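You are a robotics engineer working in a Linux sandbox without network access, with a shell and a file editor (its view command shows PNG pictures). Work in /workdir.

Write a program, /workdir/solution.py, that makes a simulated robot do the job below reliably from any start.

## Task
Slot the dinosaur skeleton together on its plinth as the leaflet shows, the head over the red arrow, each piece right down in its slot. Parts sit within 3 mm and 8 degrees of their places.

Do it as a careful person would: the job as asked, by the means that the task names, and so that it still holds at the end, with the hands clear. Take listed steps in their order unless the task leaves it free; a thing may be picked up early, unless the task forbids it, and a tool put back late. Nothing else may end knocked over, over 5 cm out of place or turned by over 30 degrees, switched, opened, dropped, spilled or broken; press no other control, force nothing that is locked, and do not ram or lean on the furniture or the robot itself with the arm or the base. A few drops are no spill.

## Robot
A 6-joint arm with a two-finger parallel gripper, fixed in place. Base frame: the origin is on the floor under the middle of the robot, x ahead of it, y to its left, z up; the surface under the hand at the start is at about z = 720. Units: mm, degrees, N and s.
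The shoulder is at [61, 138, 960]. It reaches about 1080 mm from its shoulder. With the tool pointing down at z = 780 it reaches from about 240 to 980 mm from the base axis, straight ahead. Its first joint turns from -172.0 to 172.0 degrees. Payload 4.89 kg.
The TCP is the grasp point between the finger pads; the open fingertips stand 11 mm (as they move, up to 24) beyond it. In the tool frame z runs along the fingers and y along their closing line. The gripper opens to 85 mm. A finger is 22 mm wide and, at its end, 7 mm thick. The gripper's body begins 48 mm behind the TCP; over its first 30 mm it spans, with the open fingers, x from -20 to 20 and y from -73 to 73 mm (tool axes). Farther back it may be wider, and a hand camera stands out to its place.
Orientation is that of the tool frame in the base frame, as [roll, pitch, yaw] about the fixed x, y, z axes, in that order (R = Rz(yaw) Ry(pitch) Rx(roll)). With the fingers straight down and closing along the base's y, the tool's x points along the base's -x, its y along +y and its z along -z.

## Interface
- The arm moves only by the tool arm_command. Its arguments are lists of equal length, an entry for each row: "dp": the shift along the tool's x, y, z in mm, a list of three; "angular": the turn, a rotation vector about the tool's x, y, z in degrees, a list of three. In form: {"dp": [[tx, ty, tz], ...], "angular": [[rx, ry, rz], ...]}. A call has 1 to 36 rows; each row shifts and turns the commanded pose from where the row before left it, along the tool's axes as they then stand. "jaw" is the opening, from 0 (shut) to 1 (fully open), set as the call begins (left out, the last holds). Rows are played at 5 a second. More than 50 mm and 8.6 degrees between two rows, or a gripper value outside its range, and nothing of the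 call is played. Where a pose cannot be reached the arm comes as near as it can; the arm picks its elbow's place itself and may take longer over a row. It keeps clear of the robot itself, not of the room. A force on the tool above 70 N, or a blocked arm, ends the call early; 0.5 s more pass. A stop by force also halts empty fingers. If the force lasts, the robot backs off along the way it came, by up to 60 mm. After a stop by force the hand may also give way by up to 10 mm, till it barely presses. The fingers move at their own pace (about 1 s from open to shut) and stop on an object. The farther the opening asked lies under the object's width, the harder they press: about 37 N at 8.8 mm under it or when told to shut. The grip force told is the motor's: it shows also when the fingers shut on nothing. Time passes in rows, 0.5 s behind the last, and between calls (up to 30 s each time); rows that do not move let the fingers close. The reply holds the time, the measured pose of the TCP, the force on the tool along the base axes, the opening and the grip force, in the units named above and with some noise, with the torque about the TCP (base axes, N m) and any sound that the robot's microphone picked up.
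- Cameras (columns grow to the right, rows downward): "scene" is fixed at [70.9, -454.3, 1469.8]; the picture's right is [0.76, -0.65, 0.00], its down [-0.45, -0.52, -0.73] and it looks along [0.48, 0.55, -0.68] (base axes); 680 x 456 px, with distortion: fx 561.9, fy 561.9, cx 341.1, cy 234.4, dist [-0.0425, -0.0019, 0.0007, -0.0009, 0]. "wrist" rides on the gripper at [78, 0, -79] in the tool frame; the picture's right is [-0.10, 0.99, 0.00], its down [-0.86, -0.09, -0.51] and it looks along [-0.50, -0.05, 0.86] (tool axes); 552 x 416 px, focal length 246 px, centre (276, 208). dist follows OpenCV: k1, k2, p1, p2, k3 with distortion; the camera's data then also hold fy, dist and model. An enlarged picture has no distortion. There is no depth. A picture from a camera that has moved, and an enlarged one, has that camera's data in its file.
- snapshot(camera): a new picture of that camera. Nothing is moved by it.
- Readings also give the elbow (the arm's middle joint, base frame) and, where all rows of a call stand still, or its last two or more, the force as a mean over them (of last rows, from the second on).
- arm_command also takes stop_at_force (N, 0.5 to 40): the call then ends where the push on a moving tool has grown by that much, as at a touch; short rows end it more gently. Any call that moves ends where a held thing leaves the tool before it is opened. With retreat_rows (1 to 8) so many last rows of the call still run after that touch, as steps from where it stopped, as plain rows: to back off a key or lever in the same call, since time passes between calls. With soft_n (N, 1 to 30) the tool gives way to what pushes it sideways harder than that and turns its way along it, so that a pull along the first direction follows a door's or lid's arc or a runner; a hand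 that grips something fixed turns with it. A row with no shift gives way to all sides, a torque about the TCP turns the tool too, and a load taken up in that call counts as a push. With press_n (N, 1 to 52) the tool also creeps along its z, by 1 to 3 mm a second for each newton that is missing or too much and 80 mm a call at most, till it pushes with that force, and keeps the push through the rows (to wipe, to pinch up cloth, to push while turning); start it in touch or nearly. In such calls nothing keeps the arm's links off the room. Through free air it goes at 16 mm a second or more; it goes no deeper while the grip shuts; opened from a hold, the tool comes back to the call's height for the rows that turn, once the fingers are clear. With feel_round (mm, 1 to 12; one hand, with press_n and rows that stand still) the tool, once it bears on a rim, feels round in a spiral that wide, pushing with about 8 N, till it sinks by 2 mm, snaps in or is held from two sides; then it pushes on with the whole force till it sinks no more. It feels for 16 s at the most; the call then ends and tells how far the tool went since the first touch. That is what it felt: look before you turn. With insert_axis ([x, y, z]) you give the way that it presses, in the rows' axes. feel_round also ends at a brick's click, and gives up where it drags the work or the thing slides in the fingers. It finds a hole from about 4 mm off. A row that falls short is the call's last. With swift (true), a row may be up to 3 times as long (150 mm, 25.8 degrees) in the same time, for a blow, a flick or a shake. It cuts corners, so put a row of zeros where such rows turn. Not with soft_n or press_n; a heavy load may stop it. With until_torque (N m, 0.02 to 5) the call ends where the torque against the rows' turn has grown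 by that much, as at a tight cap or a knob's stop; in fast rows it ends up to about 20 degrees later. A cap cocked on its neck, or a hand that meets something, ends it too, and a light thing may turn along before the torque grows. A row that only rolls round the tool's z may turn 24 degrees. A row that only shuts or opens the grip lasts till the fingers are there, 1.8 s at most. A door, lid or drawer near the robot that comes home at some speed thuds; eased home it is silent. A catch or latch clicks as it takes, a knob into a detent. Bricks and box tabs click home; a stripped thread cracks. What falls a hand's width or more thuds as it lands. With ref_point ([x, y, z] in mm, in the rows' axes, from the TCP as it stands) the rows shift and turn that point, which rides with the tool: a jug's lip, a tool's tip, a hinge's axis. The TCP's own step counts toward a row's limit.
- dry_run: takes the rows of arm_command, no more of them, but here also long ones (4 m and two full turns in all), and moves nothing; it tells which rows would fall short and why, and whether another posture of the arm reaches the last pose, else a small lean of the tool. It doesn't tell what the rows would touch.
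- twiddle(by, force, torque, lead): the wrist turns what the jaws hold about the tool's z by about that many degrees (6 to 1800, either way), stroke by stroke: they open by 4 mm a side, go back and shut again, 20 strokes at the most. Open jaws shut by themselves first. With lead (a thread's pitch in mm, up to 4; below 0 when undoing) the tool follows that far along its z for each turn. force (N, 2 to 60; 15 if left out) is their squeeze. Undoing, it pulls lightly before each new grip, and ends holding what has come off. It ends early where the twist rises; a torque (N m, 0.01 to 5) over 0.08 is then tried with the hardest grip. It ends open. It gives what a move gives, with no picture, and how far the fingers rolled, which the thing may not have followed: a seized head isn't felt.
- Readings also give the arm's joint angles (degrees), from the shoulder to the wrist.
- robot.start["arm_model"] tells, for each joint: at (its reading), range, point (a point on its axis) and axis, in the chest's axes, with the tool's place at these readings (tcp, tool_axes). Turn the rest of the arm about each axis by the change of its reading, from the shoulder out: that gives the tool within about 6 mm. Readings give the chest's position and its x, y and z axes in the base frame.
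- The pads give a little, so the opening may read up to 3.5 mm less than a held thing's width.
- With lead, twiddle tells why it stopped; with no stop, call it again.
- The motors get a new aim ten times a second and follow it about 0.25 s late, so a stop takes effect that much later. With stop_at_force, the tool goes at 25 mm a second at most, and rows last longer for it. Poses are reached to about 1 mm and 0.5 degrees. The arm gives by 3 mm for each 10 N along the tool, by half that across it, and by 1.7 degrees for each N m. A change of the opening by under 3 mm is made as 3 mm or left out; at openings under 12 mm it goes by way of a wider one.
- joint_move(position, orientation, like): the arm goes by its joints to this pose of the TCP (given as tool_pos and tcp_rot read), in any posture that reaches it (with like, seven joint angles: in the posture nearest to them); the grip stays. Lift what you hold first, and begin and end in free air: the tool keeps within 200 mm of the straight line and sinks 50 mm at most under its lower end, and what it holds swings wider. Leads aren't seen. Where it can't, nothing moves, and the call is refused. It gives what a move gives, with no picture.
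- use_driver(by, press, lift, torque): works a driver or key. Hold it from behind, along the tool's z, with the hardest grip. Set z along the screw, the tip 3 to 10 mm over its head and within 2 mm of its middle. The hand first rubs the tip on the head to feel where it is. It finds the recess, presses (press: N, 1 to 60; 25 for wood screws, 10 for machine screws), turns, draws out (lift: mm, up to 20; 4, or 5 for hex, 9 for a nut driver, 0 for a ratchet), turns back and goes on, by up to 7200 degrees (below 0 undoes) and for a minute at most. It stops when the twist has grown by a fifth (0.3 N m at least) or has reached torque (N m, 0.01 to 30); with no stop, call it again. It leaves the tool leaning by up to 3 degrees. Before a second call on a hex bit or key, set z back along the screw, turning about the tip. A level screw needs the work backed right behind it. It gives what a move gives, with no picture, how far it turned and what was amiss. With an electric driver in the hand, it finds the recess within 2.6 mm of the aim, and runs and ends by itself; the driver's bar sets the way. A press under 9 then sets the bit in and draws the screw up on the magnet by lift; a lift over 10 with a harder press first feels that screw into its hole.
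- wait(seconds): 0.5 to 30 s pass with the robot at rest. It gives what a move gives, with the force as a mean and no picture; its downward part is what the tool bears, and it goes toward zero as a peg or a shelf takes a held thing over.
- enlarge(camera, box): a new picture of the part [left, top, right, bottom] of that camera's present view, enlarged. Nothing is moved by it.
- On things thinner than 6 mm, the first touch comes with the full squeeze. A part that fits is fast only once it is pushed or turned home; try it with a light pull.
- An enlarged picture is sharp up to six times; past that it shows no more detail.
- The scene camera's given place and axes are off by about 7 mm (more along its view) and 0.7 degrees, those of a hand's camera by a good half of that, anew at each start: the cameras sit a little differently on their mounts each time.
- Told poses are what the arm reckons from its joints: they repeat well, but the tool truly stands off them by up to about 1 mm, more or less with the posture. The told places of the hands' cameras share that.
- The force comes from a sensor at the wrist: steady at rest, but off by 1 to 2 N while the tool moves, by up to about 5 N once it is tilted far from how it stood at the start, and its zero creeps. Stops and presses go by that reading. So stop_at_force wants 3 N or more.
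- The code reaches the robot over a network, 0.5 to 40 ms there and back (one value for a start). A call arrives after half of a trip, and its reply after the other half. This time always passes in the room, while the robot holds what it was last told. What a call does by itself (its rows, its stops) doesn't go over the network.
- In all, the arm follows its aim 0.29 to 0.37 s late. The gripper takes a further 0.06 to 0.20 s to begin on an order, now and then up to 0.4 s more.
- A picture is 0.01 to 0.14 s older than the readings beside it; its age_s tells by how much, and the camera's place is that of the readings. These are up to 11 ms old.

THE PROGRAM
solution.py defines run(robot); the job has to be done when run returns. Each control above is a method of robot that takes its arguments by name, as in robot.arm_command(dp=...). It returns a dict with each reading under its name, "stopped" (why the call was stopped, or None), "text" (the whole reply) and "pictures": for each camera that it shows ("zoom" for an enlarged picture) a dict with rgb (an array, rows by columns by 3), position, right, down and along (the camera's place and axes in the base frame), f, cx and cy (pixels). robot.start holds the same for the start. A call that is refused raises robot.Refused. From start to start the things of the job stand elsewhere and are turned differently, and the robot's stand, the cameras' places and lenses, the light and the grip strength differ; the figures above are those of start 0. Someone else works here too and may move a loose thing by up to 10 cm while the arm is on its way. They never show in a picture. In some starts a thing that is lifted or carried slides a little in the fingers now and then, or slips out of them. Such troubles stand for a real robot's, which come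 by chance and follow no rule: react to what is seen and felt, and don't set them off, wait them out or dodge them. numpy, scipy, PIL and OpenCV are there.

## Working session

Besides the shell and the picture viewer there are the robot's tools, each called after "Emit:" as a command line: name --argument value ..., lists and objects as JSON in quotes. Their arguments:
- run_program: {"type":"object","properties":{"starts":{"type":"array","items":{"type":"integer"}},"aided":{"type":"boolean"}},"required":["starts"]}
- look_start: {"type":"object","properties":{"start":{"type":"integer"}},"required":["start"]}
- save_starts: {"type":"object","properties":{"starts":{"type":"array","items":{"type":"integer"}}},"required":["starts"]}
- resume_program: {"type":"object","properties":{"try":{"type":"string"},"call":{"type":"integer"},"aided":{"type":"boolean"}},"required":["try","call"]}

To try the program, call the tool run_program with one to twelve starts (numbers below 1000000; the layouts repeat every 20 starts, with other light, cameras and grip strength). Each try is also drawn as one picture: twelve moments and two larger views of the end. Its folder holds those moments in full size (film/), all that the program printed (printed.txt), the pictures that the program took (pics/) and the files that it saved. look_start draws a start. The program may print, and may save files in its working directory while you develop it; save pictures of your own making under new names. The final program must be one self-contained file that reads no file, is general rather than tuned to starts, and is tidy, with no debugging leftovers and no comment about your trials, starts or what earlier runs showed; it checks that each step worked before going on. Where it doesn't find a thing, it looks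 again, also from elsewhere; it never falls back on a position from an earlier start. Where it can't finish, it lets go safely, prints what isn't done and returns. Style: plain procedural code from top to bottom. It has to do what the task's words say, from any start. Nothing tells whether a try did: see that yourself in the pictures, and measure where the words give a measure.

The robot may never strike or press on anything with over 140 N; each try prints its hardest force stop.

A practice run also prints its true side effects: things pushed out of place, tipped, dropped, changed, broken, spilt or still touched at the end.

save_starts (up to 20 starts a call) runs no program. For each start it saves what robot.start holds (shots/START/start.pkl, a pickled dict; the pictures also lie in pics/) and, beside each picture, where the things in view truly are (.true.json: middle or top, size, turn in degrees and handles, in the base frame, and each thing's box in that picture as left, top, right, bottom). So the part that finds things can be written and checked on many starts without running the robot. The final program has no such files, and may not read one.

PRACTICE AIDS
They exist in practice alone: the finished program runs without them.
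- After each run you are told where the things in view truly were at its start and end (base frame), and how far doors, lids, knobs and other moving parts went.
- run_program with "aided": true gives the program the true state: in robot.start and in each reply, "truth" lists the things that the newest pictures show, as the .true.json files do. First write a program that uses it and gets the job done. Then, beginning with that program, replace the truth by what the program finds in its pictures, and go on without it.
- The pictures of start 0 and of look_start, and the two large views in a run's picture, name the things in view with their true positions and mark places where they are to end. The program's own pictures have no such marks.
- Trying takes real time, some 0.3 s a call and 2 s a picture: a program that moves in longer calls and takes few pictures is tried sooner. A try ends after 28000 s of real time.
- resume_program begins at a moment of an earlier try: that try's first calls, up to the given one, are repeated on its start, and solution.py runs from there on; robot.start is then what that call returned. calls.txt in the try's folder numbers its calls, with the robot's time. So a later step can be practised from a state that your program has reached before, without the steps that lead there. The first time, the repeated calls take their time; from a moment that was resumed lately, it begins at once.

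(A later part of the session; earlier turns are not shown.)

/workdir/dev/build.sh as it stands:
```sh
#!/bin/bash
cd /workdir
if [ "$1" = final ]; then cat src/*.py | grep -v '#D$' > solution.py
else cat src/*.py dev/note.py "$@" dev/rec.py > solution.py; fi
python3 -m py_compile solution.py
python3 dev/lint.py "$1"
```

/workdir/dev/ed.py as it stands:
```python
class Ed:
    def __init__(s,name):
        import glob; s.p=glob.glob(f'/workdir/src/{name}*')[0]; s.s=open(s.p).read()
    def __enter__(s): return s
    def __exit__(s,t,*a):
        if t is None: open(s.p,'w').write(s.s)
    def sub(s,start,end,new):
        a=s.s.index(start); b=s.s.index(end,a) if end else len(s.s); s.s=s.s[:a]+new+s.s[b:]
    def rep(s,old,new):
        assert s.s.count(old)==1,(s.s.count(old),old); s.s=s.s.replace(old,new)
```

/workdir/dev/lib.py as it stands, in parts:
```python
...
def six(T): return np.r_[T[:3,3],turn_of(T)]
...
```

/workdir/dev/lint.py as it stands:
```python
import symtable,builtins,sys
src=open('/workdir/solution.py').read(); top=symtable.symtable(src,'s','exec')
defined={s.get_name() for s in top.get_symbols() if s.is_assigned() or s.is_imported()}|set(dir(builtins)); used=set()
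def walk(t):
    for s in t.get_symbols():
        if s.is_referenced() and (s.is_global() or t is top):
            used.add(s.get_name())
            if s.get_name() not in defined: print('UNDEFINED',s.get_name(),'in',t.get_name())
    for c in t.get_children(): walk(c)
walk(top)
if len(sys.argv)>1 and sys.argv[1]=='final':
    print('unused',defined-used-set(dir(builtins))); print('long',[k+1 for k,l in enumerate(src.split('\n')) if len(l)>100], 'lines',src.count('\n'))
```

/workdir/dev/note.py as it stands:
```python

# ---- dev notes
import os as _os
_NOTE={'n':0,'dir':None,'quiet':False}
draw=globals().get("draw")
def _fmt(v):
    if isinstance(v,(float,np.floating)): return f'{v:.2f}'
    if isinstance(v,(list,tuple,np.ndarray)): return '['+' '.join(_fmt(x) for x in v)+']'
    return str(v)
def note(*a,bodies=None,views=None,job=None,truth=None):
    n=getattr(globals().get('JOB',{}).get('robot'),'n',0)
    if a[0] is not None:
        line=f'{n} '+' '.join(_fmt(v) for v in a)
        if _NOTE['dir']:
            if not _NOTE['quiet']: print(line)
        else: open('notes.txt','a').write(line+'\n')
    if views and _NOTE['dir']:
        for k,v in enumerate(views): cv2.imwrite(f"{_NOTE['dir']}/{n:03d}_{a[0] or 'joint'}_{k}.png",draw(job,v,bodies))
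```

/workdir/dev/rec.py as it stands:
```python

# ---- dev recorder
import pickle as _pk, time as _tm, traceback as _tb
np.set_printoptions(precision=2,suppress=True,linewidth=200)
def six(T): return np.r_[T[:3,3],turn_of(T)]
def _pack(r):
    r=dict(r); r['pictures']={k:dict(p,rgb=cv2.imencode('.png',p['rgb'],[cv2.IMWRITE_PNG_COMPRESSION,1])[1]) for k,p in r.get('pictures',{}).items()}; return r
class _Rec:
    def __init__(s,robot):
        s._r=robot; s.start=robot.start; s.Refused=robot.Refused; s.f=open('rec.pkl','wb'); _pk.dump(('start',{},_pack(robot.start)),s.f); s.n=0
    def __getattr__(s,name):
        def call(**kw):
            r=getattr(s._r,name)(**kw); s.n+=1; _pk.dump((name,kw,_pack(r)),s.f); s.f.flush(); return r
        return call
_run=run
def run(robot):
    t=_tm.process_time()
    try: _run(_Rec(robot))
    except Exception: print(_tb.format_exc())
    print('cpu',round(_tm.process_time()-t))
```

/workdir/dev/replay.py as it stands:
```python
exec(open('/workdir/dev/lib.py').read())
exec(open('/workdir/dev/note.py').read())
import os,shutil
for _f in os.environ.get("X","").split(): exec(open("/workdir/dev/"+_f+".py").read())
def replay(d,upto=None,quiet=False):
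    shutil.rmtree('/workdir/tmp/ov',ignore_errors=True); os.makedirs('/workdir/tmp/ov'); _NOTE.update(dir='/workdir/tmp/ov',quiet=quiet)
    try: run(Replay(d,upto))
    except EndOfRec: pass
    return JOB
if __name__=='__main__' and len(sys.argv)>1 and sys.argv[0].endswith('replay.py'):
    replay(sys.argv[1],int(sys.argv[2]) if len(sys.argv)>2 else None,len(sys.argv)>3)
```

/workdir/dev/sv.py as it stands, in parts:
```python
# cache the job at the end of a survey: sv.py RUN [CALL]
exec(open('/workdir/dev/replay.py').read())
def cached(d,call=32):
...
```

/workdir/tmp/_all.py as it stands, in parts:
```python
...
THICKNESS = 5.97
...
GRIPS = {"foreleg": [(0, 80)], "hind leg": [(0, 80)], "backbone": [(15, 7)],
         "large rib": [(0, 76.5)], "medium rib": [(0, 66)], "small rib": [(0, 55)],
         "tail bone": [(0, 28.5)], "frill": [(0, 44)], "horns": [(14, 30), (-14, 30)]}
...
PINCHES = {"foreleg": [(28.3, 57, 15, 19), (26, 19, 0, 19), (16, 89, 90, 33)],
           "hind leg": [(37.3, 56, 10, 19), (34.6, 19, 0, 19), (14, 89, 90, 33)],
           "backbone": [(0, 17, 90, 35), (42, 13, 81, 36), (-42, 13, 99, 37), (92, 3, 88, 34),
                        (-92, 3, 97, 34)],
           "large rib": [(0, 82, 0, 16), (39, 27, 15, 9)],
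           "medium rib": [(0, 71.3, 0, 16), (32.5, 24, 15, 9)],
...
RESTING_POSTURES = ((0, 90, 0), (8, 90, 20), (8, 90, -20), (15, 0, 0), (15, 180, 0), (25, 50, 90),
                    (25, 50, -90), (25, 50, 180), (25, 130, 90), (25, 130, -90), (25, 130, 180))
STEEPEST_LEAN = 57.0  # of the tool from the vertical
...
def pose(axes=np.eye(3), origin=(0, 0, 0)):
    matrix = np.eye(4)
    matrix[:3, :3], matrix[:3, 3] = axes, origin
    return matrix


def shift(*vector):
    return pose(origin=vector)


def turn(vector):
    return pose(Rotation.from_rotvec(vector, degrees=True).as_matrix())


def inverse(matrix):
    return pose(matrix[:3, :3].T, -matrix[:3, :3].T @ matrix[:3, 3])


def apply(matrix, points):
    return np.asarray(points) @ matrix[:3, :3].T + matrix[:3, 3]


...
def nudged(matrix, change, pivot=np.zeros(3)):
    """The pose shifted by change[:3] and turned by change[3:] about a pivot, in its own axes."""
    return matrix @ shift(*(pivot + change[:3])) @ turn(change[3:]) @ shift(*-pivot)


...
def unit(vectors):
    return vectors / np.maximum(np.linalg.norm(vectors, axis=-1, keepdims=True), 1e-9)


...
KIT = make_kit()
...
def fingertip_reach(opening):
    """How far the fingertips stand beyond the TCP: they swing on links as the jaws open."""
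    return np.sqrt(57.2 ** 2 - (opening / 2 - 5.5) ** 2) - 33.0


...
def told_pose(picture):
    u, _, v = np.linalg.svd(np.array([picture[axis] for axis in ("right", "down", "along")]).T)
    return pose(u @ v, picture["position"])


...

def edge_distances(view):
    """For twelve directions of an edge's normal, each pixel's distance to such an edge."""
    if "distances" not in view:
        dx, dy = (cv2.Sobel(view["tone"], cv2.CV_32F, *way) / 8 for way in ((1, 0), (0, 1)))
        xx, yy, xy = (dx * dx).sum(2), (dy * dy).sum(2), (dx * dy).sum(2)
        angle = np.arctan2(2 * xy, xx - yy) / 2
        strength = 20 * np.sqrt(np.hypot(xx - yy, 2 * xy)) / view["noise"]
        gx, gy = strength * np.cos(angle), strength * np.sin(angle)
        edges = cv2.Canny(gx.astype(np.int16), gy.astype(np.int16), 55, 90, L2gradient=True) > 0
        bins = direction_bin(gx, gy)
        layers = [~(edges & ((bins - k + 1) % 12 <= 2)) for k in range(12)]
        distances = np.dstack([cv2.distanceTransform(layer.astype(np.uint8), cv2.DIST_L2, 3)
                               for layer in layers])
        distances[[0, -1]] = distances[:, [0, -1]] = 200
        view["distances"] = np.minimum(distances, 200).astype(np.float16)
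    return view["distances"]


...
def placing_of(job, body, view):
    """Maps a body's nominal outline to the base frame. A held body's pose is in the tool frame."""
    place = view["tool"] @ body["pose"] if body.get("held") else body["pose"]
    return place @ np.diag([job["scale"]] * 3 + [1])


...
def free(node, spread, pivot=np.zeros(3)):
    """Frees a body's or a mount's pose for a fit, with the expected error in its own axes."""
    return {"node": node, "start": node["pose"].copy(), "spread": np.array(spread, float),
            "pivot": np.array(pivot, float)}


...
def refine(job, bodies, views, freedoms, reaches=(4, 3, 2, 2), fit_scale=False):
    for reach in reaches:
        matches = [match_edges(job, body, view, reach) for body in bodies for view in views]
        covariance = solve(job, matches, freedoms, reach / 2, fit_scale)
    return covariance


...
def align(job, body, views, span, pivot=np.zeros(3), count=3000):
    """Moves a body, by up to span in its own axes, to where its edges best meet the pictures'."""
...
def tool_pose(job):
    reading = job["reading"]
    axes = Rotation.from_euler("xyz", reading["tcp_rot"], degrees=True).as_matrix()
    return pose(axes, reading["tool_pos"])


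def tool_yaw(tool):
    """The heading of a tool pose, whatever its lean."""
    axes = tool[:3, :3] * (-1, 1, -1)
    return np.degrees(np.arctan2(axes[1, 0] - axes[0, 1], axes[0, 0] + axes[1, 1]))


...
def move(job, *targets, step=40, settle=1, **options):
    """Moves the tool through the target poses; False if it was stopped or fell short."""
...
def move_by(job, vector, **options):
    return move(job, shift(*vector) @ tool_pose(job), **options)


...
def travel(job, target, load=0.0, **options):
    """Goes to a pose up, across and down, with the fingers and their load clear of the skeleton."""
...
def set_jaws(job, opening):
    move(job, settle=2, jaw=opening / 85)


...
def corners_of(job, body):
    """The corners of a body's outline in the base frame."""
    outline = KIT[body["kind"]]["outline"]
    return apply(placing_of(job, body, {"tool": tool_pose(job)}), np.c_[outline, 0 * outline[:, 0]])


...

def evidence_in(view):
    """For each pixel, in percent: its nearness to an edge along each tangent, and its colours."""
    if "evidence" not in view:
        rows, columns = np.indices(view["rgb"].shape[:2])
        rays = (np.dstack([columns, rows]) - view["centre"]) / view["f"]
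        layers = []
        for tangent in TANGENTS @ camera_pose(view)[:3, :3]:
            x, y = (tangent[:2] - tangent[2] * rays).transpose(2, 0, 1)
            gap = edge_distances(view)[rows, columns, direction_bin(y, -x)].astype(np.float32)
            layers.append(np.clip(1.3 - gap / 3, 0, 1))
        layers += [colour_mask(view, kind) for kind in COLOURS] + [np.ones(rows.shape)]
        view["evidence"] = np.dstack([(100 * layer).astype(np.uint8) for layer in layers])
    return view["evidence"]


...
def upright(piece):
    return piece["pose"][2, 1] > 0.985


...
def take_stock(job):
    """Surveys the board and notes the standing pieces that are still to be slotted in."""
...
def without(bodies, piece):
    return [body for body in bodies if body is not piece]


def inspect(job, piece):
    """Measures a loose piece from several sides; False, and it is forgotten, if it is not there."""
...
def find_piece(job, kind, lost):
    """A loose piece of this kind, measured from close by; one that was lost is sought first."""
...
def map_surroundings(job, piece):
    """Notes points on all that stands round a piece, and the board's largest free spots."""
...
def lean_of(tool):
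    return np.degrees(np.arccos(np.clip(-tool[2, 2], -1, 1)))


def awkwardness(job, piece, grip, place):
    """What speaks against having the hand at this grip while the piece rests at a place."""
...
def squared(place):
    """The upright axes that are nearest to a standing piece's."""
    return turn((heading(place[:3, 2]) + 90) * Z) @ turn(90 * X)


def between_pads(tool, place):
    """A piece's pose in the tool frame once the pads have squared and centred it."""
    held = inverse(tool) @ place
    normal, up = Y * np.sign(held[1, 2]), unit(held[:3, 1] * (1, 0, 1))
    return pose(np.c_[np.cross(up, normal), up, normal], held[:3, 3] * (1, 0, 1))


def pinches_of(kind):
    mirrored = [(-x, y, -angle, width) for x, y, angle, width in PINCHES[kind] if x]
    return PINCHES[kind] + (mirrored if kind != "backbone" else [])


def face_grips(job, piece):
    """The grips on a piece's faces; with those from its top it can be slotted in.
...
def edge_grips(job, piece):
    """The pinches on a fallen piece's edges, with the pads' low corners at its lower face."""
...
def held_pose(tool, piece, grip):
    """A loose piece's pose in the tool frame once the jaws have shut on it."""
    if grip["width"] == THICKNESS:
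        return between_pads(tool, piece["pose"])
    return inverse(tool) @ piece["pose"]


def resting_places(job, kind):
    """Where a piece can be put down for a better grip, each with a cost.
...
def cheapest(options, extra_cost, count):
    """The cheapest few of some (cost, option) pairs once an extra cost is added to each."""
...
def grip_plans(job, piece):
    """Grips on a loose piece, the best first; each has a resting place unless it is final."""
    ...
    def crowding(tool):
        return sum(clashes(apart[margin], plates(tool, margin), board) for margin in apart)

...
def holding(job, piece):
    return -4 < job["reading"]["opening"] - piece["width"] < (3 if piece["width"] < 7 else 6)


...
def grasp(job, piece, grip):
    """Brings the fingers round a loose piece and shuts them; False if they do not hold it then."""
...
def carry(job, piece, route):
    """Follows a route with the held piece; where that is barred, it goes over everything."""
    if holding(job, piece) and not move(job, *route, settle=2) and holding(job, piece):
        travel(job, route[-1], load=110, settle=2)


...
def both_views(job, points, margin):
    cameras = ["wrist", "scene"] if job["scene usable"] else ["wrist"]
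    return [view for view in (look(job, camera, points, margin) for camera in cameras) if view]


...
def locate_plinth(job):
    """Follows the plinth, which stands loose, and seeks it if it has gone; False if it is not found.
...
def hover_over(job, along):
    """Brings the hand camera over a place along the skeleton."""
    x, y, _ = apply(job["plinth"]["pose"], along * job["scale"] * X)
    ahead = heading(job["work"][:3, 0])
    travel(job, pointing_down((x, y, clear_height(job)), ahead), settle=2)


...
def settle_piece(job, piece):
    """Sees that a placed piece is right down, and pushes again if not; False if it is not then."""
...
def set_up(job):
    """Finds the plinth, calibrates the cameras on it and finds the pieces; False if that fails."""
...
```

```bash
cd /workdir && awk '$1>=876 && $1<=1031' runs/032_start3/notes.txt | grep -v -E ' route | stock ' | cut -c1-150; awk '$1>=181 && $1<=275' runs/032_start17/notes.txt | grep -v -E ' route | stock ' | cut -c1-150;  awk '$1>=463 && $1<=500' runs/032_start17/notes.txt | grep -v -E ' route | stock | push ' | cut -c1-150
```

```text
876 inspect tail bone 0.90 0.89 [-47.43 303.46 14.67 -179.79 -5.22 -0.85]
876 plan 8.87 False 15.32 26.32 lean 35.12 55.00 yaw -89.04 -2.54 [-128.80 -114.33 67.26]
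877 plan 9.32 False 15.32 26.32 lean 35.12 55.00 yaw -89.04 -47.54 [51.94 310.60 67.26]
881 seen 0.86 0.65
883   touch True [0.53 -0.41 1.34 0.02 -0.11 0.06] [2.50 0.60 1.70]
885 grip 0.00 28.70 [1.80 0.60 1.40] [0.66 0.09 0.09 0.02 -0.11 0.06]
893 inspect tail bone 0.90 0.46 [-53.21 313.11 19.27 176.42 14.75 3.17]
896 plinth [0.92 0.89] [-0.15 -0.22 0.04 0.00]
924 inspect tail bone 0.98 0.93 [-52.05 315.45 14.55 178.63 17.91 0.99]
924 plan 10.23 False 15.32 26.32 lean 34.48 55.00 yaw -80.90 -47.54 [51.94 310.60 67.26]
928 seen 0.89 0.45
930   touch True [0.57 0.50 1.37 -0.05 -0.07 -0.07] [2.50 0.90 1.40]
932 grip 13.30 34.80 [2.10 0.30 4.70] [0.10 0.69 -1.75 0.01 -0.17 -0.15]
933 lift 0.00 [-44.32 279.61 53.13] stopped in row 3: the held thing left the tool; the commande
939 inspect tail bone 0.98 0.93 [-52.19 325.39 14.46 -178.95 -19.24 -1.14]
939 plan 12.23 False 15.32 26.32 lean 34.94 55.00 yaw -80.04 -47.54 [51.94 310.60 67.26]
943 seen 0.87 0.57
945   touch True [0.03 0.12 0.42 0.10 0.16 0.12] [1.20 1.90 1.70]
947 grip 0.00 27.90 [2.20 1.30 2.30] [0.29 0.02 -2.21 0.20 0.26 0.12]
955 inspect tail bone 0.98 0.79 [-57.30 333.00 14.53 178.11 24.22 1.05]
955 plan 21.19 False 15.32 26.32 lean 34.67 55.00 yaw -76.85 -47.54 [51.94 310.60 67.26]
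959 seen 0.81 0.21
961   touch True [-0.00 -0.34 1.01 -0.18 0.03 0.08] [1.20 1.40 1.90]
963 grip 0.00 28.00 [1.10 1.50 2.30] [-0.43 0.01 -0.50 0.10 0.04 -0.34]
971 inspect tail bone 0.98 0.19 [-53.10 329.29 18.83 -165.83 -37.24 -8.76]
974 plinth [0.92 0.87] [0.25 0.16 0.15 0.01]
1002 inspect tail bone 0.89 0.93 [-103.25 395.46 -3.76 -10.81 -12.63 -123.69]
1002 plan 8.40 False 37.34 48.34 lean 44.39 42.00 yaw -42.44 -2.54 [50.96 297.33 60.26]
1006 seen 0.92 0.53
1008   touch True [-0.59 -0.58 -1.38 0.22 -0.34 -0.24] [-0.90 1.90 2.20]
1010 grip 0.00 20.50 [-1.10 2.40 2.60] [-0.86 -0.48 -3.90 0.09 0.15 0.01]
1018 inspect tail bone 0.89 0.89 [-109.40 396.01 -6.13 0.16 -0.59 -127.64]
1018 plan 8.83 False 15.32 26.32 lean 34.52 55.00 yaw -40.20 -47.54 [55.40 314.06 67.26]
1022 seen 0.90 0.17
1023 grip 26.40 0.10 [0.40 1.50 1.90] [0.23 0.40 -8.97 0.31 -0.12 -0.03]
1031 inspect tail bone 0.89 0.90 [-109.23 395.97 -6.41 0.45 -0.43 -127.71]
1031 plan 9.38 False 15.32 26.32 lean 47.53 42.00 yaw -40.17 -2.54 [49.96 297.33 72.86]
181 inspect hind leg 0.90 0.93 [-50.25 -358.84 11.77 -0.29 -166.08 -69.19]
181 plan 0.00 True 5.97 22 lean 44.76 0.06 yaw 1.42 1.49 [-0.04 79.15 153.73]
185 seen 0.95 0.95
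186 grip 22.30 0.10 [1.20 2.20 3.40] [-0.28 -0.74 -4.71 0.14 -0.20 0.00]
194 inspect hind leg 0.90 0.91 [-50.59 -366.54 14.79 0.29 168.39 63.19]
194 plan 1.57 True 5.97 22 lean 50.57 15.05 yaw 8.09 1.50 [-6.29 79.15 152.90]
198 seen 0.94 0.48
199 grip 22.90 1.60 [1.60 2.30 6.00] [-0.21 -1.07 -10.08 0.46 0.05 0.08]
207 inspect hind leg 0.90 0.76 [-46.36 -369.24 14.86 3.09 -168.88 -60.60]
207 plan 1.55 True 5.97 22 lean 52.06 14.95 yaw -3.64 1.49 [6.21 79.15 152.91]
211 seen 0.77 0.78
212 grip 22.00 0.40 [1.00 3.70 4.80] [0.19 0.43 -13.29 -0.12 -0.20 -0.13]
220 inspect hind leg 0.90 0.26 [-49.26 -366.50 5.32 -4.50 160.98 66.30]
223 plinth [0.98 0.94] [0.17 -0.14 0.11 -0.00]
251 inspect hind leg 0.89 0.94 [-49.94 -395.19 9.93 -0.01 178.39 23.76]
251 plan 10.71 False 19.53 30.53 lean 33.13 42.96 yaw 82.61 -2.34 [38.04 226.44 98.58]
257 seen 0.95 0.60
259   touch False [0.68 -0.74 3.70 0.40 0.29 0.11] [0.60 1.40 2.30]
261 grip 20.00 39.70 [0.50 0.70 3.10] [0.88 -0.64 3.60 0.39 0.39 0.29]
262 lift 0.00 [-86.68 -337.33 66.64] stopped in row 4: the held thing left the tool; the commande
268 inspect hind leg 0.89 0.70 [-50.00 -394.15 9.79 0.82 178.26 23.04]
268 plan 11.07 False 19.53 30.53 lean 33.27 42.00 yaw 90.89 -43.50 [85.36 359.42 60.71]
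272 seen 0.96 1.08
274   touch False [-0.71 0.44 3.46 0.02 0.03 -0.23] [0.80 1.60 2.40]
463 inspect large rib 0.87 0.85 [-50.33 255.14 3.50 89.80 -0.03 0.06]
463 plan 0.00 True 5.97 22 lean 0.00 0.25 yaw 1.52 1.38 [0.17 9.86 206.92]
467 seen 0.81 0.89
469 grip 6.10 38.10 [0.30 -0.30 0.60] [0.35 0.13 0.28 -0.10 0.20 0.32]
471 lift 6.10 [0.74 9.60 206.34] 
473 plinth [0.17 0.33] [0.11 -7.93 0.02 -0.00]
479 plinth [0.89 0.93] [-0.29 -0.09 0.02 0.10]
481 joint large rib [0.92 0.91] [21.55 3.12 0.29 -0.40 0.02 14.75]
481 joint backbone [0.94 0.94] [-0.27 0.24 -0.39 0.81 0.15 0.08]
483   enter [1.08 14.72 -0.12] [-0.35 5.10 -0.11] 0.02 
496 CHECK large rib [0.01 0.01 -0.31] [-0.14 0.10 0.06] [0.94 0.89]
500 inspect large rib 0.80 0.85 [-139.67 9.99 -3.80 89.64 -6.08 4.46]
500 plan 0.01 True 5.97 22 lean 0.00 6.14 yaw 0.46 1.64 [2.13 -11.42 206.74]
```

```bash
cd /workdir && grep -h -B3 inhand runs/032*/notes.txt | grep -E 'grip|inhand' | cut -c1-80 | awk '/grip/{w=$3} /inhand/{print w,$0}' | head -14; cat > dev/t11.py <<'EOF'
exec(open('/workdir/dev/replay.py').read())
# cache the job and piece at a plan_grip call: t11.py RUN CALL...
def slim(o):
    if isinstance(o,dict):
        for k in ('distances','hsv','evidence'): o.pop(k,None)
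        for k,v in o.items():
            if k!='robot': slim(v)
    elif isinstance(o,list):
        for v in o: slim(v)
if sys.argv[0].endswith('t11.py'):
    d=sys.argv[1]; calls=list(map(int,sys.argv[2:])); _pg=plan_grip; _lp=loose_pieces
    def save(job,piece):
        if job['robot'].n in calls:
            slim(job); pickle.dump(({k:v for k,v in job.items() if k!='robot'},piece),open(f"/workdir/tmp/pg_{d}_{job['robot'].n}.pkl",'wb'))
    def plan_grip(job,piece):
        save(job,piece); return _pg(job,piece)
    def loose_pieces(job,kind,fallen,count):
        if fallen: save(job,kind)
        return _lp(job,kind,fallen,count)
    replay(d,max(calls)+1,True)
EOF
(timeout 570 python3 dev/t11.py 032_start6 278 305 2>&1 | tail -3); tail -22 runs/032_start17/notes.txt | cut -c1-120 | grep -v plinth
```

```text
19.70 281 inhand [0.74 0.92] [0.26 0.71 0.19 -0.10 0.11 -0.33]
6.10 687 inhand [0.67 0.96] [0.10 0.90 0.35 0.18 -0.88 0.19]
16.40 397 inhand [0.87 0.95] [0.43 0.15 0.29 -0.15 0.34 0.68]
18.70 101 inhand [0.70 0.83] [9.09 -2.26 -13.01 12.63 -1.34 8.93]
19.10 151 inhand [0.92 0.98] [-0.87 0.06 -0.09 -0.03 -0.09 -0.71]
19.10 173 inhand [0.82 0.89] [-0.76 0.99 0.24 -0.43 1.77 -2.47]
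35.90 348 inhand [0.66 0.79] [0.30 -1.16 -0.71 0.19 -1.16 0.05]
9.40 252 inhand [0.97 0.60] [-1.32 0.64 0.58 -0.23 0.45 -0.82]
16.80 296 inhand [0.96 0.88] [0.30 -6.07 -1.33 0.85 0.05 0.82]
17.50 318 inhand [0.96 0.97] [1.23 -2.30 0.02 -0.18 -0.03 0.90]
16.80 346 inhand [0.94 0.85] [0.01 0.32 0.00 -0.02 0.29 0.65]
16.80 375 inhand [0.91 0.91] [-0.01 0.52 -0.12 -0.24 0.11 -0.07]
17.50 398 inhand [0.96 0.94] [-0.49 -1.86 -0.46 -0.09 0.12 -0.41]
17.50 421 inhand [0.96 0.96] [-0.20 -1.36 0.64 -0.27 0.14 -0.10]
DIVERGED at 81 enlarge arm_command
1074   leg [-0.18 0.35 -0.73] [0.16 0.23 0.00] [0.90 0.93]
1077   regrip 6.10 [0.30 -0.40 0.50]
1077   entered [0.13 0.82 1.14] [0.30 -0.40 0.50] 
1078   reseat [0.63 0.22 0.04] [-3.70 0.60 15.10] 
1080   centred [0.23 0.12 0.14] [2.10 0.50 2.50]
1086     bb [0.59 0.56 -0.00] [0.59 0.33 0.40] [0.94 0.95]
1086 BACK [0.59 0.33 0.40] [0.59 0.56 -0.00]
1089 CHECK tail bone [0.01 -0.56 0.33] [-0.35 -0.41 -0.12] [0.90 0.89]
1093 inspect tail bone 0.57 0.42 [-95.42 136.10 3.21 92.88 1.02 1.37]
1118 stock 3 [fr85 ho86 ta59]
1122 inspect tail bone 0.59 0.35 [-95.25 136.92 1.77 93.74 1.35 2.43]
1128 inspect tail bone 0.68 0.39 [171.99 72.86 4.34 6.70 64.44 12.40]
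1134 inspect tail bone 0.67 0.45 [174.85 41.46 -0.33 44.32 57.22 67.98]
1140 inspect tail bone 0.67 0.47 [169.59 138.14 8.68 -149.15 -3.79 99.75]
1165 stock 3 [fr84 ho84 ta58]
1169 inspect tail bone 0.58 0.31 [-100.85 133.75 -4.59 94.60 19.91 16.99]
1175 inspect tail bone 0.69 0.49 [171.32 -122.33 15.70 2.58 67.12 5.59]
1181 inspect tail bone 0.69 0.44 [174.00 47.38 1.79 43.60 56.90 67.50]
1187 inspect tail bone 0.67 0.34 [171.36 44.18 7.24 13.01 64.01 19.94]
```

```bash
cd /workdir && (X=x3 timeout 570 python3 dev/t11.py 032_start6 278 305 2>&1 | tail -3); cat > dev/t12.py <<'EOF'
exec(open('/workdir/dev/replay.py').read())
job,piece=pickle.load(open(f'/workdir/tmp/pg_{sys.argv[1]}.pkl','rb')); JOB=job
_NOTE.update(dir='/workdir/tmp/ov')
map_surroundings(job,piece); W=inverse(job['work']); print(six(W@piece['pose']),[apply(W,s).round() for s in job['spots']])
t=time.time(); plans=grip_plans(job,piece); print('t',time.time()-t)
for c,g in plans[:3]:
    tool=piece['pose']@inverse(g['held']); print(round(c,1),g['final'],round(g['width']),round(lean_of(tool)),round(tool_yaw(tool)),None if g['place'] is None else six(W@g['place']).round())
for g in edge_grips(job,piece):
    tool=piece['pose']@inverse(g['held'])
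    if g['cost']==8 and 30<lean_of(tool)<57:
        print('  pinch',round(lean_of(tool)),round(tool_yaw(tool)),inverse(g['held'])[:3,2],round(awkwardness(job,piece,g,piece['pose']),1),[round(c,1) for c,_ in cheapest(resting_places(job,piece['kind']),lambda p:awkwardness(job,piece,g,p),3)])
EOF
python3 dev/t12.py 032_start6_278; python3 dev/t12.py 032_start6_305
```

```text
[ 22.58 301.68   3.08   0.12  -0.11 -89.7 ] [array([  69., -201.,    0.]), array([ 57., 180.,   0.]), array([-111., -117.,    0.])]
t 3.6155128479003906
23.0 False 16 35 1 [-160. -118.    3.   -0.   -0.  -90.]
23.0 False 16 20 1 [-160. -118.    3.   -0.   -0.  -90.]
23.0 False 16 0 1 [-160. -118.    3.   -0.   -0.  -90.]
  pinch 35 -179 [ 0.    0.57 -0.82] inf [np.float64(15.0), np.float64(15.0), np.float64(15.4)]
  pinch 35 1 [ 0.   -0.57 -0.82] 133.0 [np.float64(0.0), np.float64(0.4), np.float64(0.4)]
  pinch 35 -179 [ 0.   -0.57 -0.82] inf [np.float64(0.4), np.float64(0.4), np.float64(0.9)]
  pinch 35 1 [ 0.    0.57 -0.82] 0.0 [np.float64(15.0), np.float64(15.4), np.float64(15.4)]
  pinch 48 -179 [ 0.    0.74 -0.67] inf [np.float64(15.4), np.float64(15.4), np.float64(15.4)]
  pinch 48 1 [ 0.   -0.74 -0.67] 535.0 [np.float64(0.0), np.float64(0.0), np.float64(0.4)]
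  pinch 48 -179 [ 0.   -0.74 -0.67] inf [np.float64(0.0), np.float64(0.0), np.float64(0.4)]
  pinch 48 1 [ 0.    0.74 -0.67] 281.0 [np.float64(15.0), np.float64(15.4), np.float64(15.4)]
[-161.6  -118.38    3.      0.04   -0.09  -89.56] [array([ 72., 303.,   0.]), array([  69., -201.,    0.]), array([ 57., 180.,   0.])]
t 3.2663581371307373
23.0 False 16 0 1 [ 23. 302.   3.  -0.  -0. -90.]
23.0 False 16 20 1 [ 23. 302.   3.  -0.  -0. -90.]
23.0 False 16 35 1 [ 23. 302.   3.  -0.  -0. -90.]
  pinch 35 -179 [ 0.    0.57 -0.82] inf [np.float64(15.0), np.float64(15.0), np.float64(15.0)]
  pinch 35 1 [ 0.   -0.57 -0.82] 432.0 [np.float64(0.0), np.float64(0.4), np.float64(0.9)]
  pinch 35 -179 [ 0.   -0.57 -0.82] inf [np.float64(0.4), np.float64(0.4), np.float64(0.4)]
  pinch 35 1 [ 0.    0.57 -0.82] 0.0 [np.float64(15.0), np.float64(15.4), np.float64(15.9)]
  pinch 48 -179 [ 0.    0.74 -0.67] inf [np.float64(15.4), np.float64(15.4), np.float64(15.4)]
  pinch 48 1 [ 0.   -0.74 -0.67] 797.0 [np.float64(0.0), np.float64(0.0), np.float64(0.4)]
  pinch 48 -179 [ 0.   -0.74 -0.67] inf [np.float64(0.0), np.float64(0.0), np.float64(0.0)]
  pinch 48 1 [ 0.    0.74 -0.67] 0.0 [np.float64(15.4), np.float64(15.9), np.float64(16.4)]
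```

```bash
cd /workdir && cat > /tmp/e.py <<'EOF'
import sys; sys.path.insert(0,'/workdir/dev')
from ed import Ed
with Ed('20') as e:
    e.sub('''           "large rib": [(0, 82''','# How a piece may','''           "large rib": [(0, 83, 0, 16), (39, 27, 15, 9)],
           "medium rib": [(0, 72.3, 0, 16), (32.5, 24, 15, 9)],
           "small rib": [(0, 61, 0, 16), (26, 14, 5, 9)],
           "tail bone": [(0, 20.5, 0, 39), (0, 20, 90, 40)],
           "frill": [(0, 63, 0, 50), (0, 47, 0, 79), (0, 35, 90, 70)],
           "horns": [(0, 52, 0, 51), (0, 8, 0, 29), (19.5, 38, -12, 9)]}
''')
with Ed('70') as e:
    e.rep('''            for tool in path:
                while crowding(shift(0, 0, rise) @ tool) and rise < 200:
                    rise += 6
''','''            while rise < 200 and any(crowding(shift(0, 0, rise) @ tool) for tool in path[::-1]):
                rise += 8
''')
    e.sub('def between_pads','def pinches_of','''def between_pads(tool, place):
    """A piece's pose in the tool frame once the pads have squared and centred it."""
    held = inverse(tool) @ place
    pivot = apply(inverse(held), 12 * Z) * (1, 1, 0)
    normal, up = Y * np.sign(held[1, 2]), unit(held[:3, 1] * (1, 0, 1))
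    return pose(np.c_[np.cross(up, normal), up, normal], apply(held, pivot) * (1, 0, 1)) @ shift(*-pivot)


''')
    e.sub('def face_grips','def held_pose','''def face_grips(job, piece):
    """The grips on a piece's faces; with those from its top it can be slotted in.

    Where the piece lies flatter than the tool can lean, the jaws take it askew and square it.
    """
    kind, place, scale, grips = piece["kind"], piece["pose"], job["scale"], []
    axes = squared(place) if upright(piece) else pose(place[:3, :3])
    holds = list(product(GRIPS[kind], (0, -15, 15, -30, 30), [True]))
    holds += product([pinch[:2] for pinch in pinches_of(kind)], range(-180, 180, 20), [False])
    for (point, lean, final), way, opening in product(holds, (1, -1), (22, 13)):
        depth = ((KIT[kind]["outline"] - point) @ turn(lean * Z)[:2, 1]).max() * scale
        tips = (shift(*apply(place, np.append(point, 0) * scale)) @ axes @ turn(lean * Z)
                @ pose(np.c_[way * X, way * Z, -Y]))
        askew = max(lean_of(tips) - STEEPEST_LEAN + 1, 0)
        tips = nudged(tips, np.array([0, 0, 0, np.copysign(askew, tips[2, 1]), 0, 0]), -depth / 2 * Z)
        if depth < 60 and askew < 37:
            grips.append({"held": shift(0, 0, fingertip_reach(THICKNESS)) @ inverse(tips) @ place,
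                          "final": final, "width": THICKNESS, "approach": depth + 10,
                          "opening": opening + depth * np.sin(np.radians(askew)),
                          "cost": (abs(lean) / 10 if final else 8) + 4 * (opening < 22) + askew / 5})
    return grips


def edge_grip(job, place, pinch, lean, way):
    """A pinch on a fallen piece's edges, with the pads' low corners at its lower face."""
    x, y, angle, width = np.multiply(pinch, (job["scale"], job["scale"], 1, job["scale"]))
    normal, (closing, toward) = np.copysign(1, place[2, 2]) * Z, apply(turn(angle * Z), (way * X, Y))
    sine, cosine = np.sin(np.radians(lean)), np.cos(np.radians(lean))
    fingers = -cosine * normal - sine * toward
    tips = (x, y, 0) - np.clip(lean / 3.5, -11, 11) * cosine * toward + (11 * abs(sine) - 2.3) * normal
    tips = pose(np.c_[np.cross(closing, fingers), closing, fingers], tips)
    return {"held": shift(0, 0, fingertip_reach(width)) @ inverse(tips), "final": False,
            "width": width, "approach": 30, "opening": min(width + 11, 85), "cost": 8 + abs(x) / 20}


def edge_grips(job, piece):
    leans = (0, 20, -20, 35, -35, 48, -48, 65, -65, 85, -85)
    return [edge_grip(job, piece["pose"], *choice)
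            for choice in product(pinches_of(piece["kind"]), leans, (1, -1))]


''')
    e.sub('def resting_places','def cheapest','''def resting_places(job, piece):
    """Where a piece can be put down for a better grip, each with a cost.

    A cross piece goes on a free spot. The backbone is too long for that: it is laid across the legs.
    """
    kind, shape, places = piece["kind"], KIT[piece["kind"]], []
    spots, axes, yaws = job["spots"], pose(job["work"][:3, :3]), range(0, 360, 45)
    if kind == "backbone":
        spots = [np.mean([apply(placing_of(job, leg, None), KIT[leg["kind"]]["high"][1] * Y)
                          for leg in job["skeleton"][1:3]], 0)]
        axes, yaws = pose(job["plinth"]["pose"][:3, :3]), (0, 180)
    for (cost, tilt, roll), yaw, spot in product(RESTING_POSTURES, yaws, spots):
        posture = axes @ turn(yaw * Z) @ turn(tilt * X) @ turn(roll * Z)
        x, y, _ = apply(posture, shape["face"].mean(0))
        foot = apply(posture, shape["edges"][:, 0])[:, 2].min()
        place = shift(*spot - job["scale"] * np.array([x, y, foot])) @ posture
        if tilt % 180 == 0:
            next_grips = [edge_grip(job, place, PINCHES[kind][0], 48, way) for way in (1, -1)]
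            cost += min(15, *(awkwardness(job, piece, grip, place) for grip in next_grips))
        if tilt % 180 == 0 or kind != "backbone":
            places.append((cost, place))
    return places


''')
    e.rep('resting_places(job, piece["kind"])','resting_places(job, piece)')
    e.sub('''    points = [ground[::2, ::2]''','''    for body in without''','''    room = cv2.distanceTransform(((2 * dark > seen) & (inset > 0)).astype(np.uint8), cv2.DIST_L2, 3)
    rim = (room > 0) & (room < 5) & (inset < 35)
    points = [ground[::2, ::2][racks[::2, ::2]], ground[rim] - 10 * Z, apply(job["work"], leaflet)]
''')
    e.rep('''[]
    room = cv2.distanceTransform(((2 * dark > seen) & (inset > 0)).astype(np.uint8), cv2.DIST_L2, 3)
''','[]\n')
    e.sub('''        arrived = move(job, tool @ shift(0, 0, swing - 3)''','''    job["failed grips"].append(tool)''','''        if move(job, tool @ shift(0, 0, swing - 3), step=3, stop_at_force=4):
            move(job, tool @ shift(0, 0, swing + 3), step=0.7, stop_at_force=3)
    else:
        swing = 0
        move(job, tool @ back, tool, step=5, stop_at_force=6)
    touched = bool(job["reading"]["stopped"])
    note("  touch", touched, six(inverse(tool) @ tool_pose(job)), job["reading"]["force"])  #D
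    if (inverse(tool) @ tool_pose(job))[2, 3] > (-3 if swing else 4 - 0.4 * grip["approach"]):
        if touched or swing:
            move(job, tool_pose(job) @ shift(0, 0, -swing - touched))
        set_jaws(job, 0)
        note("grip", job["reading"]["opening"], job["reading"]["gripper_force"], job["reading"]["force"], six(inverse(tool) @ tool_pose(job)))  #D
        if job["reading"]["opening"] > grip["width"] - 4:
            return True
''')
    e.sub('''    rest = piece["pose"]
    piece.update(pose=held_pose''','def put_down','''    rest, tool = piece["pose"], tool_pose(job)
    piece.update(pose=held_pose(tool, piece, grip), held=True, width=grip["width"])
    move_by(job, grip["lift"] * Z, step=8 if holding(job, piece) else 2)
    note("  up", job["reading"]["opening"], job["reading"]["force"])  #D
    carry(job, piece, grip["route"])
    note("lift", job["reading"]["opening"], apply(inverse(job["work"]), tool_pose(job)[:3, 3]), (job["reading"]["stopped"] or "")[:60])  #D
    if holding(job, piece):
        return True
    piece.update(pose=rest, held=False)
    if job["reading"]["opening"] > grip["width"]:
        move(job, tool, step=3, stop_at_force=5)
        withdraw(job, grip["opening"])
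    return False


''')
    e.rep('''    set_jaws(job, grip["opening"])
    move(job, tool @ back, step=8)
''','''    withdraw(job, grip["opening"])
''')
    e.rep('''    set_jaws(job, opening)
    move(job, tool_pose(job) @ shift(0, 0, -45), step=8)''','''    withdraw(job, opening)''')
    e.rep('''def still_there(''','''def withdraw(job, opening):
    """Opens the jaws and draws the fingers back the way they point."""
    set_jaws(job, opening)
    move(job, tool_pose(job) @ shift(0, 0, -45), step=8)


def still_there(''')
    e.rep("[:, 2].min(), 12)","[:, 2].min(), 22)")
with Ed('60') as e:
    e.sub('def find_piece','XXX' if 0 else None,'''def find_piece(job, kind, lost_at):
    """A loose piece of this kind, measured from close by; one that was lost is sought first."""
    def doubt(piece):
        away = 0 if lost_at is None else np.linalg.norm((piece["pose"][:3, 3] - lost_at)[:2])
        return away / 1000 - piece["merit"]

    for look_again in (lost_at is not None, True, True):
        if look_again:
            hover_over(job, 0)
            locate_plinth(job)
            take_stock(job)
        stock = job["loose"]
        found = [piece for piece in stock if piece["kind"] == kind]
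        if look_again:
            job["loose"] = [piece for piece in stock if piece["merit"] > 0.75]
            found += loose_pieces(job, kind, True, 4)
            job["loose"] = stock
        for piece in sorted(found, key=doubt):
            if inspect(job, piece):
                return piece
    return None
''')
    e.rep('''    job["loose"], piece["views"] = without(job["loose"], piece), []
''','''    job["loose"] = [other for other in job["loose"] if other["kind"] != piece["kind"]
                    or np.linalg.norm((corners_of(job, other).mean(0) - middle)[:2]) > 20]
    piece["views"] = []
''')
with Ed('90') as e:
    e.rep('''        if not (piece and inspect(job, piece)):
            piece = find_piece(job, kind, lost=piece is not None)''','''        lost_at = tool_pose(job)[:3, 3] if piece else None
        if not (piece and inspect(job, piece)):
            piece = find_piece(job, kind, lost_at)''')
    e.rep('''            if settle_piece(job, piece) or seen_home:
''','''            if settle_piece(job, piece) or seen_home:
                note("DONE")  #D
''')
EOF
python3 /tmp/e.py; cat > dev/x4.py <<'EOF'

# ---- dev: pinch trials on pieces lying flat
def run(robot):
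    job={"robot":robot,"reading":robot.start,"skeleton":[],"loose":[],"random":np.random.default_rng(0),"failed grips":[]}
    globals()["JOB"]=job
    job["hand camera"]=inverse(tool_pose(job))@told_pose(robot.start["pictures"]["wrist"])
    set_up(job); W=job['work']
    PINCHES['tail bone'].append((0,33,0,16))
    for kind in ('tail bone','horns','frill','small rib'):
        piece=find_piece(job,kind,None); piece['along']=0; home=piece['pose']; map_surroundings(job,piece)
        g=min([g for g in face_grips(job,piece) if g['cost']==0],key=lambda g:awkwardness(job,piece,g,piece['pose']))
        g['tool']=piece['pose']@inverse(g['held'])
        if not grasp(job,piece,g): continue
        held=between_pads(tool_pose(job),piece['pose']); move_by(job,30*Z,step=8)
        place=W@shift(75,265,4)@turn(45*X)
        place=min((place,place@turn(180*Y)),key=lambda p:abs(tool_yaw(p@inverse(held))))
        travel(job,place@inverse(held),load=60); withdraw(job,30)
        piece['pose']=W@shift(75,265,3); piece['merit']=0.9
        for pinch in PINCHES[kind]:
            for lean in ((35,48) if pinch[2]==0 and pinch[1]>10 else (20,)):
                if not inspect(job,piece):
                    piece=find_piece(job,kind,apply(W,(75,285,0)))
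                    if not piece: return
                gs=[edge_grip(job,piece['pose'],pinch,lean,way) for way in (1,-1)]
                map_surroundings(job,piece)
                g=min(gs,key=lambda g:awkwardness(job,piece,g,piece['pose'])); g['tool']=piece['pose']@inverse(g['held'])
                a=awkwardness(job,piece,g,piece['pose'])
                if a>30: note('TRIAL',kind,pinch,lean,'awkward',a); continue
                if not grasp(job,piece,g): note('TRIAL',kind,pinch,lean,'FAIL'); continue
                o=[job['reading']['opening']]; T=tool_pose(job)
                move_by(job,20*Z,step=8); o.append(job['reading']['opening']); move(job,settle=20); o.append(job['reading']['opening'])
                rest=piece['pose']; piece.update(pose=inverse(T)@rest,held=True); b=piece['pose']
                if o[-1]>2:
                    views=both_views(job,corners_of(job,piece),20); pads=apply(inverse(b),20*Z); spans=np.array([3,3,3,8,6,10]); align(job,piece,views,spans,pads); refine(job,[piece],views,[free(piece,spans/2,pads)],(6,4,3,2,2))
                note('TRIAL',kind,pinch,lean,'w',g['width'],o,six(inverse(b)@piece['pose']).round().astype(int))
                move(job,shift(0,0,1)@T,step=3,stop_at_force=5); withdraw(job,g['opening']); piece.update(pose=rest,held=False)
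        if not inspect(job,piece): piece=find_piece(job,kind,apply(W,(75,285,0)))
        g=min([edge_grip(job,piece['pose'],PINCHES[kind][0],0,way) for way in (1,-1)],key=lambda g:awkwardness(job,piece,g,piece['pose'])); g['tool']=piece['pose']@inverse(g['held'])
        note('TRIAL',kind,'away',grasp(job,piece,g),job['reading']['opening']); T=tool_pose(job)
        travel(job,shift(*(apply(W,(-110,-120+70*len(job['failed grips'])%240,25))-T[:3,3]+20*Z))@T); withdraw(job,g['opening']); job['loose']=without(job['loose'],piece)
EOF
dev/build.sh dev/x4.py; cp -r src tmp/src_033
```

```text
(no output)
```

Emit:
run_program --starts '[3,18]' --aided true

```text
start 3: the program ran to its end; ended at 565 s after 295 calls; force stops 0; side effects: none; picture: runs/033_start3/film.png
truly, at the start (base frame, mm): hind leg piece middle [614.0, 68.0, 772.0], turned -92.0 degrees; foreleg piece middle [597.0, -314.0, 772.0], turned 88.0 degrees; backbone middle [765.0, -73.0, 752.0], turned 88.0 degrees; small rib middle [618.0, 162.0, 753.0], turned -93.0 degrees; medium rib middle [594.0, -377.0, 759.0], turned 88.0 degrees; large rib middle [617.0, 131.0, 764.0], turned -92.0 degrees; large rib middle [592.0, -440.0, 764.0], turned 88.0 degrees; medium rib middle [621.0, 225.0, 759.0], turned 88.0 degrees; small rib middle [599.0, -283.0, 753.0], turned 88.0 degrees; tail bone middle [615.0, 99.0, 740.0], turned 88.0 degrees; tail bone middle [619.0, 194.0, 740.0], turned 88.0 degrees; tail bone middle [593.0, -408.0, 740.0], turned 89.0 degrees; neck frill middle [723.0, -390.0, 754.0], turned 88.0 degrees; horn piece middle [595.0, -346.0, 747.0], turned -93.0 degrees
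truly, at the end (base frame, mm): hind leg piece middle [614.0, 68.0, 772.0], turned -92.0 degrees; foreleg piece middle [597.0, -315.0, 772.0], turned 88.0 degrees; backbone middle [765.0, -73.0, 752.0], turned 88.0 degrees; small rib middle [618.0, 162.0, 753.0], turned -93.0 degrees; medium rib middle [594.0, -377.0, 759.0], turned 88.0 degrees; large rib middle [617.0, 131.0, 764.0], turned -92.0 degrees; large rib middle [592.0, -440.0, 764.0], turned 88.0 degrees; medium rib middle [621.0, 225.0, 759.0], turned 88.0 degrees; small rib middle [599.0, -283.0, 753.0], turned 88.0 degrees; tail bone middle [619.0, 194.0, 740.0], turned 88.0 degrees; tail bone middle [593.0, -408.0, 740.0], turned 89.0 degrees; neck frill middle [737.0, 172.0, 721.0], turned 2.0 degrees; horn piece middle [595.0, -346.0, 747.0], turned -93.0 degrees; dinosaur plinth middle [652.0, -109.0, 728.0], turned -92.0 degrees; black work board middle [648.0, -109.0, 722.0], turned -92.0 degrees; leaflet middle [936.0, -223.0, 843.0], turned -88.0 degrees
cpu 316

start 18: the program ran to its end; ended at 396 s after 203 calls; force stops 0; side effects: none; picture: runs/033_start18/film.png
truly, at the start (base frame, mm): hind leg piece middle [541.0, 187.0, 780.0], turned 96.0 degrees; foreleg piece middle [591.0, -267.0, 780.0], turned 96.0 degrees; backbone middle [723.0, 4.0, 760.0], turned 96.0 degrees; small rib middle [537.0, 219.0, 761.0], turned 96.0 degrees; medium rib middle [598.0, -331.0, 767.0], turned 96.0 degrees; large rib middle [548.0, 123.0, 772.0], turned 96.0 degrees; large rib middle [608.0, -413.0, 769.0], turned -83.0 degrees; medium rib middle [531.0, 303.0, 764.0], turned 94.0 degrees; small rib middle [588.0, -235.0, 761.0], turned 96.0 degrees; tail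 bone middle [545.0, 155.0, 748.0], turned 96.0 degrees; tail bone middle [534.0, 251.0, 748.0], turned 96.0 degrees; tail bone middle [602.0, -363.0, 748.0], turned 96.0 degrees; neck frill middle [731.0, -324.0, 762.0], turned 96.0 degrees; horn piece middle [593.0, -299.0, 754.0], turned 96.0 degrees; dinosaur plinth middle [615.0, -51.0, 735.0], turned -84.0 degrees; black work board middle [610.0, -51.0, 729.0], turned -84.0 degrees
truly, at the end (base frame, mm): hind leg piece middle [541.0, 187.0, 780.0], turned 96.0 degrees; foreleg piece middle [591.0, -266.0, 780.0], turned 96.0 degrees; backbone middle [723.0, 4.0, 760.0], turned 96.0 degrees; small rib middle [537.0, 219.0, 761.0], turned 96.0 degrees; medium rib middle [598.0, -331.0, 767.0], turned 96.0 degrees; large rib middle [608.0, -413.0, 769.0], turned -83.0 degrees; medium rib middle [531.0, 303.0, 764.0], turned 94.0 degrees; small rib middle [588.0, -235.0, 761.0], turned 96.0 degrees; tail bone middle [602.0, -363.0, 748.0], turned 96.0 degrees; neck frill middle [663.0, 237.0, 728.0], turned 12.0 degrees; horn piece middle [593.0, -299.0, 754.0], turned 96.0 degrees; dinosaur plinth middle [615.0, -51.0, 735.0], turned -84.0 degrees; black work board middle [610.0, -51.0, 729.0], turned -84.0 degrees; leaflet middle [942.0, -82.0, 850.0], turned -73.0 degrees
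cpu 145
```

```bash
cd /workdir && grep -h -E 'TRIAL|inspect|grip |touch' runs/033_start3/notes.txt | cut -c1-120 | head -48; echo;  grep -h -E 'TRIAL' runs/033_start18/notes.txt | cut -c1-120
```

```text
44 inspect tail bone 0.83 0.92 [-45.60 -301.30 1.89 90.13 1.38 0.66]
47   touch True [-0.40 0.10 -18.51 0.30 -0.00 -0.29] [-0.90 0.70 1.30]
53 inspect horns 0.74 0.30 [-158.87 -47.67 -6.37 69.47 66.04 65.23]
84 inspect horns 0.84 0.51 [-159.20 41.09 6.88 142.29 -8.05 -107.27]
90 inspect horns 0.83 0.34 [-162.95 44.15 31.48 -123.96 -33.62 100.15]
96 inspect horns 0.83 0.38 [-154.76 19.40 -4.09 99.17 23.23 126.10]
102 inspect horns 0.83 0.48 [-153.72 47.15 -9.24 89.55 25.41 121.48]
106 inspect horns 0.79 0.92 [-46.49 -238.46 2.09 -0.18 126.99 127.22]
109   touch True [-0.09 -0.30 -33.18 -0.30 0.00 -0.18] [0.10 1.20 -0.20]
115 inspect frill 0.84 0.86 [83.16 -277.19 1.89 89.99 0.40 -0.28]
118   touch False [0.20 0.49 -0.63 -0.00 -0.00 -0.01] [-0.40 0.90 -0.20]
119 grip 5.60 33.10 [-0.40 0.90 0.10] [0.30 0.48 -0.73 -0.00 -0.00 0.09]
129 inspect frill 0.90 0.58 [74.99 269.20 7.12 -5.94 -1.43 -0.17]
160 inspect frill 0.91 0.80 [75.16 269.00 1.66 0.13 0.07 0.12]
164   touch True [0.39 -1.31 2.27 0.12 -0.23 0.15] [-2.80 0.30 -1.90]
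166 grip 0.00 24.90 [-1.20 1.10 -1.60] [-0.53 -2.08 -5.99 0.14 -0.23 0.31]
168 TRIAL frill [0 63 0 50] 35 FAIL
174 inspect frill 0.91 0.84 [78.76 263.04 1.70 0.07 -0.02 5.47]
178   touch True [0.34 0.37 2.90 -0.01 -0.13 -0.03] [-1.70 0.90 -3.10]
180 grip 0.00 27.60 [-1.60 1.50 -3.30] [1.13 0.08 -2.65 -0.08 -0.13 0.04]
182 TRIAL frill [0 63 0 50] 48 FAIL
188 inspect frill 0.91 0.36 [77.65 254.38 14.05 -12.49 -12.34 14.32]
219 inspect frill 0.90 0.85 [83.87 254.15 2.27 30.15 -177.34 -0.05]
223   touch True [-0.22 -0.67 4.49 -0.09 0.05 -0.09] [-0.90 1.10 -2.00]
225 grip 74.70 34.60 [-0.40 0.00 0.40] [-0.37 -0.54 -0.77 0.01 -0.05 -0.09]
229 TRIAL frill [0 47 0 79] 35 w 75.59 [74.70 74.70 74.70] [0 0 0 0 0 0]
238 inspect frill 0.90 0.82 [83.55 253.81 1.75 -30.35 177.35 0.15]
242   touch True [-0.35 -0.24 3.79 0.04 -0.52 0.03] [-1.70 0.30 -2.80]
244 grip 74.70 34.80 [-1.00 0.60 -3.20] [0.04 0.32 -1.45 0.14 -0.52 0.03]
248 TRIAL frill [0 47 0 79] 48 w 75.59 [74.70 74.70 74.70] [0 0 -1 0 0 0]
257 inspect frill 0.90 0.81 [83.64 253.29 1.78 -30.63 177.37 0.16]
261   touch True [0.66 0.31 3.65 0.19 -0.07 -0.24] [-1.50 0.90 0.60]
263 grip 66.30 34.40 [-1.80 1.20 0.20] [0.80 0.03 -0.45 0.16 -0.07 -0.14]
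267 TRIAL frill [0 35 90 70] 20 w 66.98 [66.30 66.30 66.30] [0 0 -1 0 1 0]
276 inspect frill 0.90 0.87 [83.61 253.64 2.36 30.67 -177.16 -0.12]
279   touch True [0.98 0.27 -2.51 -0.19 -0.01 -0.14] [0.20 1.10 0.40]
281 grip 0.00 25.10 [-1.20 0.60 5.70] [0.71 0.16 -7.61 -0.19 -0.11 -0.14]
283 TRIAL frill away False 59.20
290 inspect small rib 0.80 0.90 [-45.93 -175.62 2.30 89.95 0.09 0.17]
293   touch True [0.11 -0.93 -8.90 0.40 -0.00 -0.32] [0.30 0.70 1.80]

84 TRIAL frill [0 63 0 50] 35 FAIL
98 TRIAL frill [0 63 0 50] 48 FAIL
145 TRIAL frill [0 47 0 79] 35 w 77.63 [76.90 76.90 76.90] [-1 0 0 0 0 0]
164 TRIAL frill [0 47 0 79] 48 w 77.63 [76.90 76.90 76.90] [-2 -1 0 0 0 -1]
178 TRIAL frill [0 35 90 70] 20 FAIL
191 TRIAL frill away False 59.90
```

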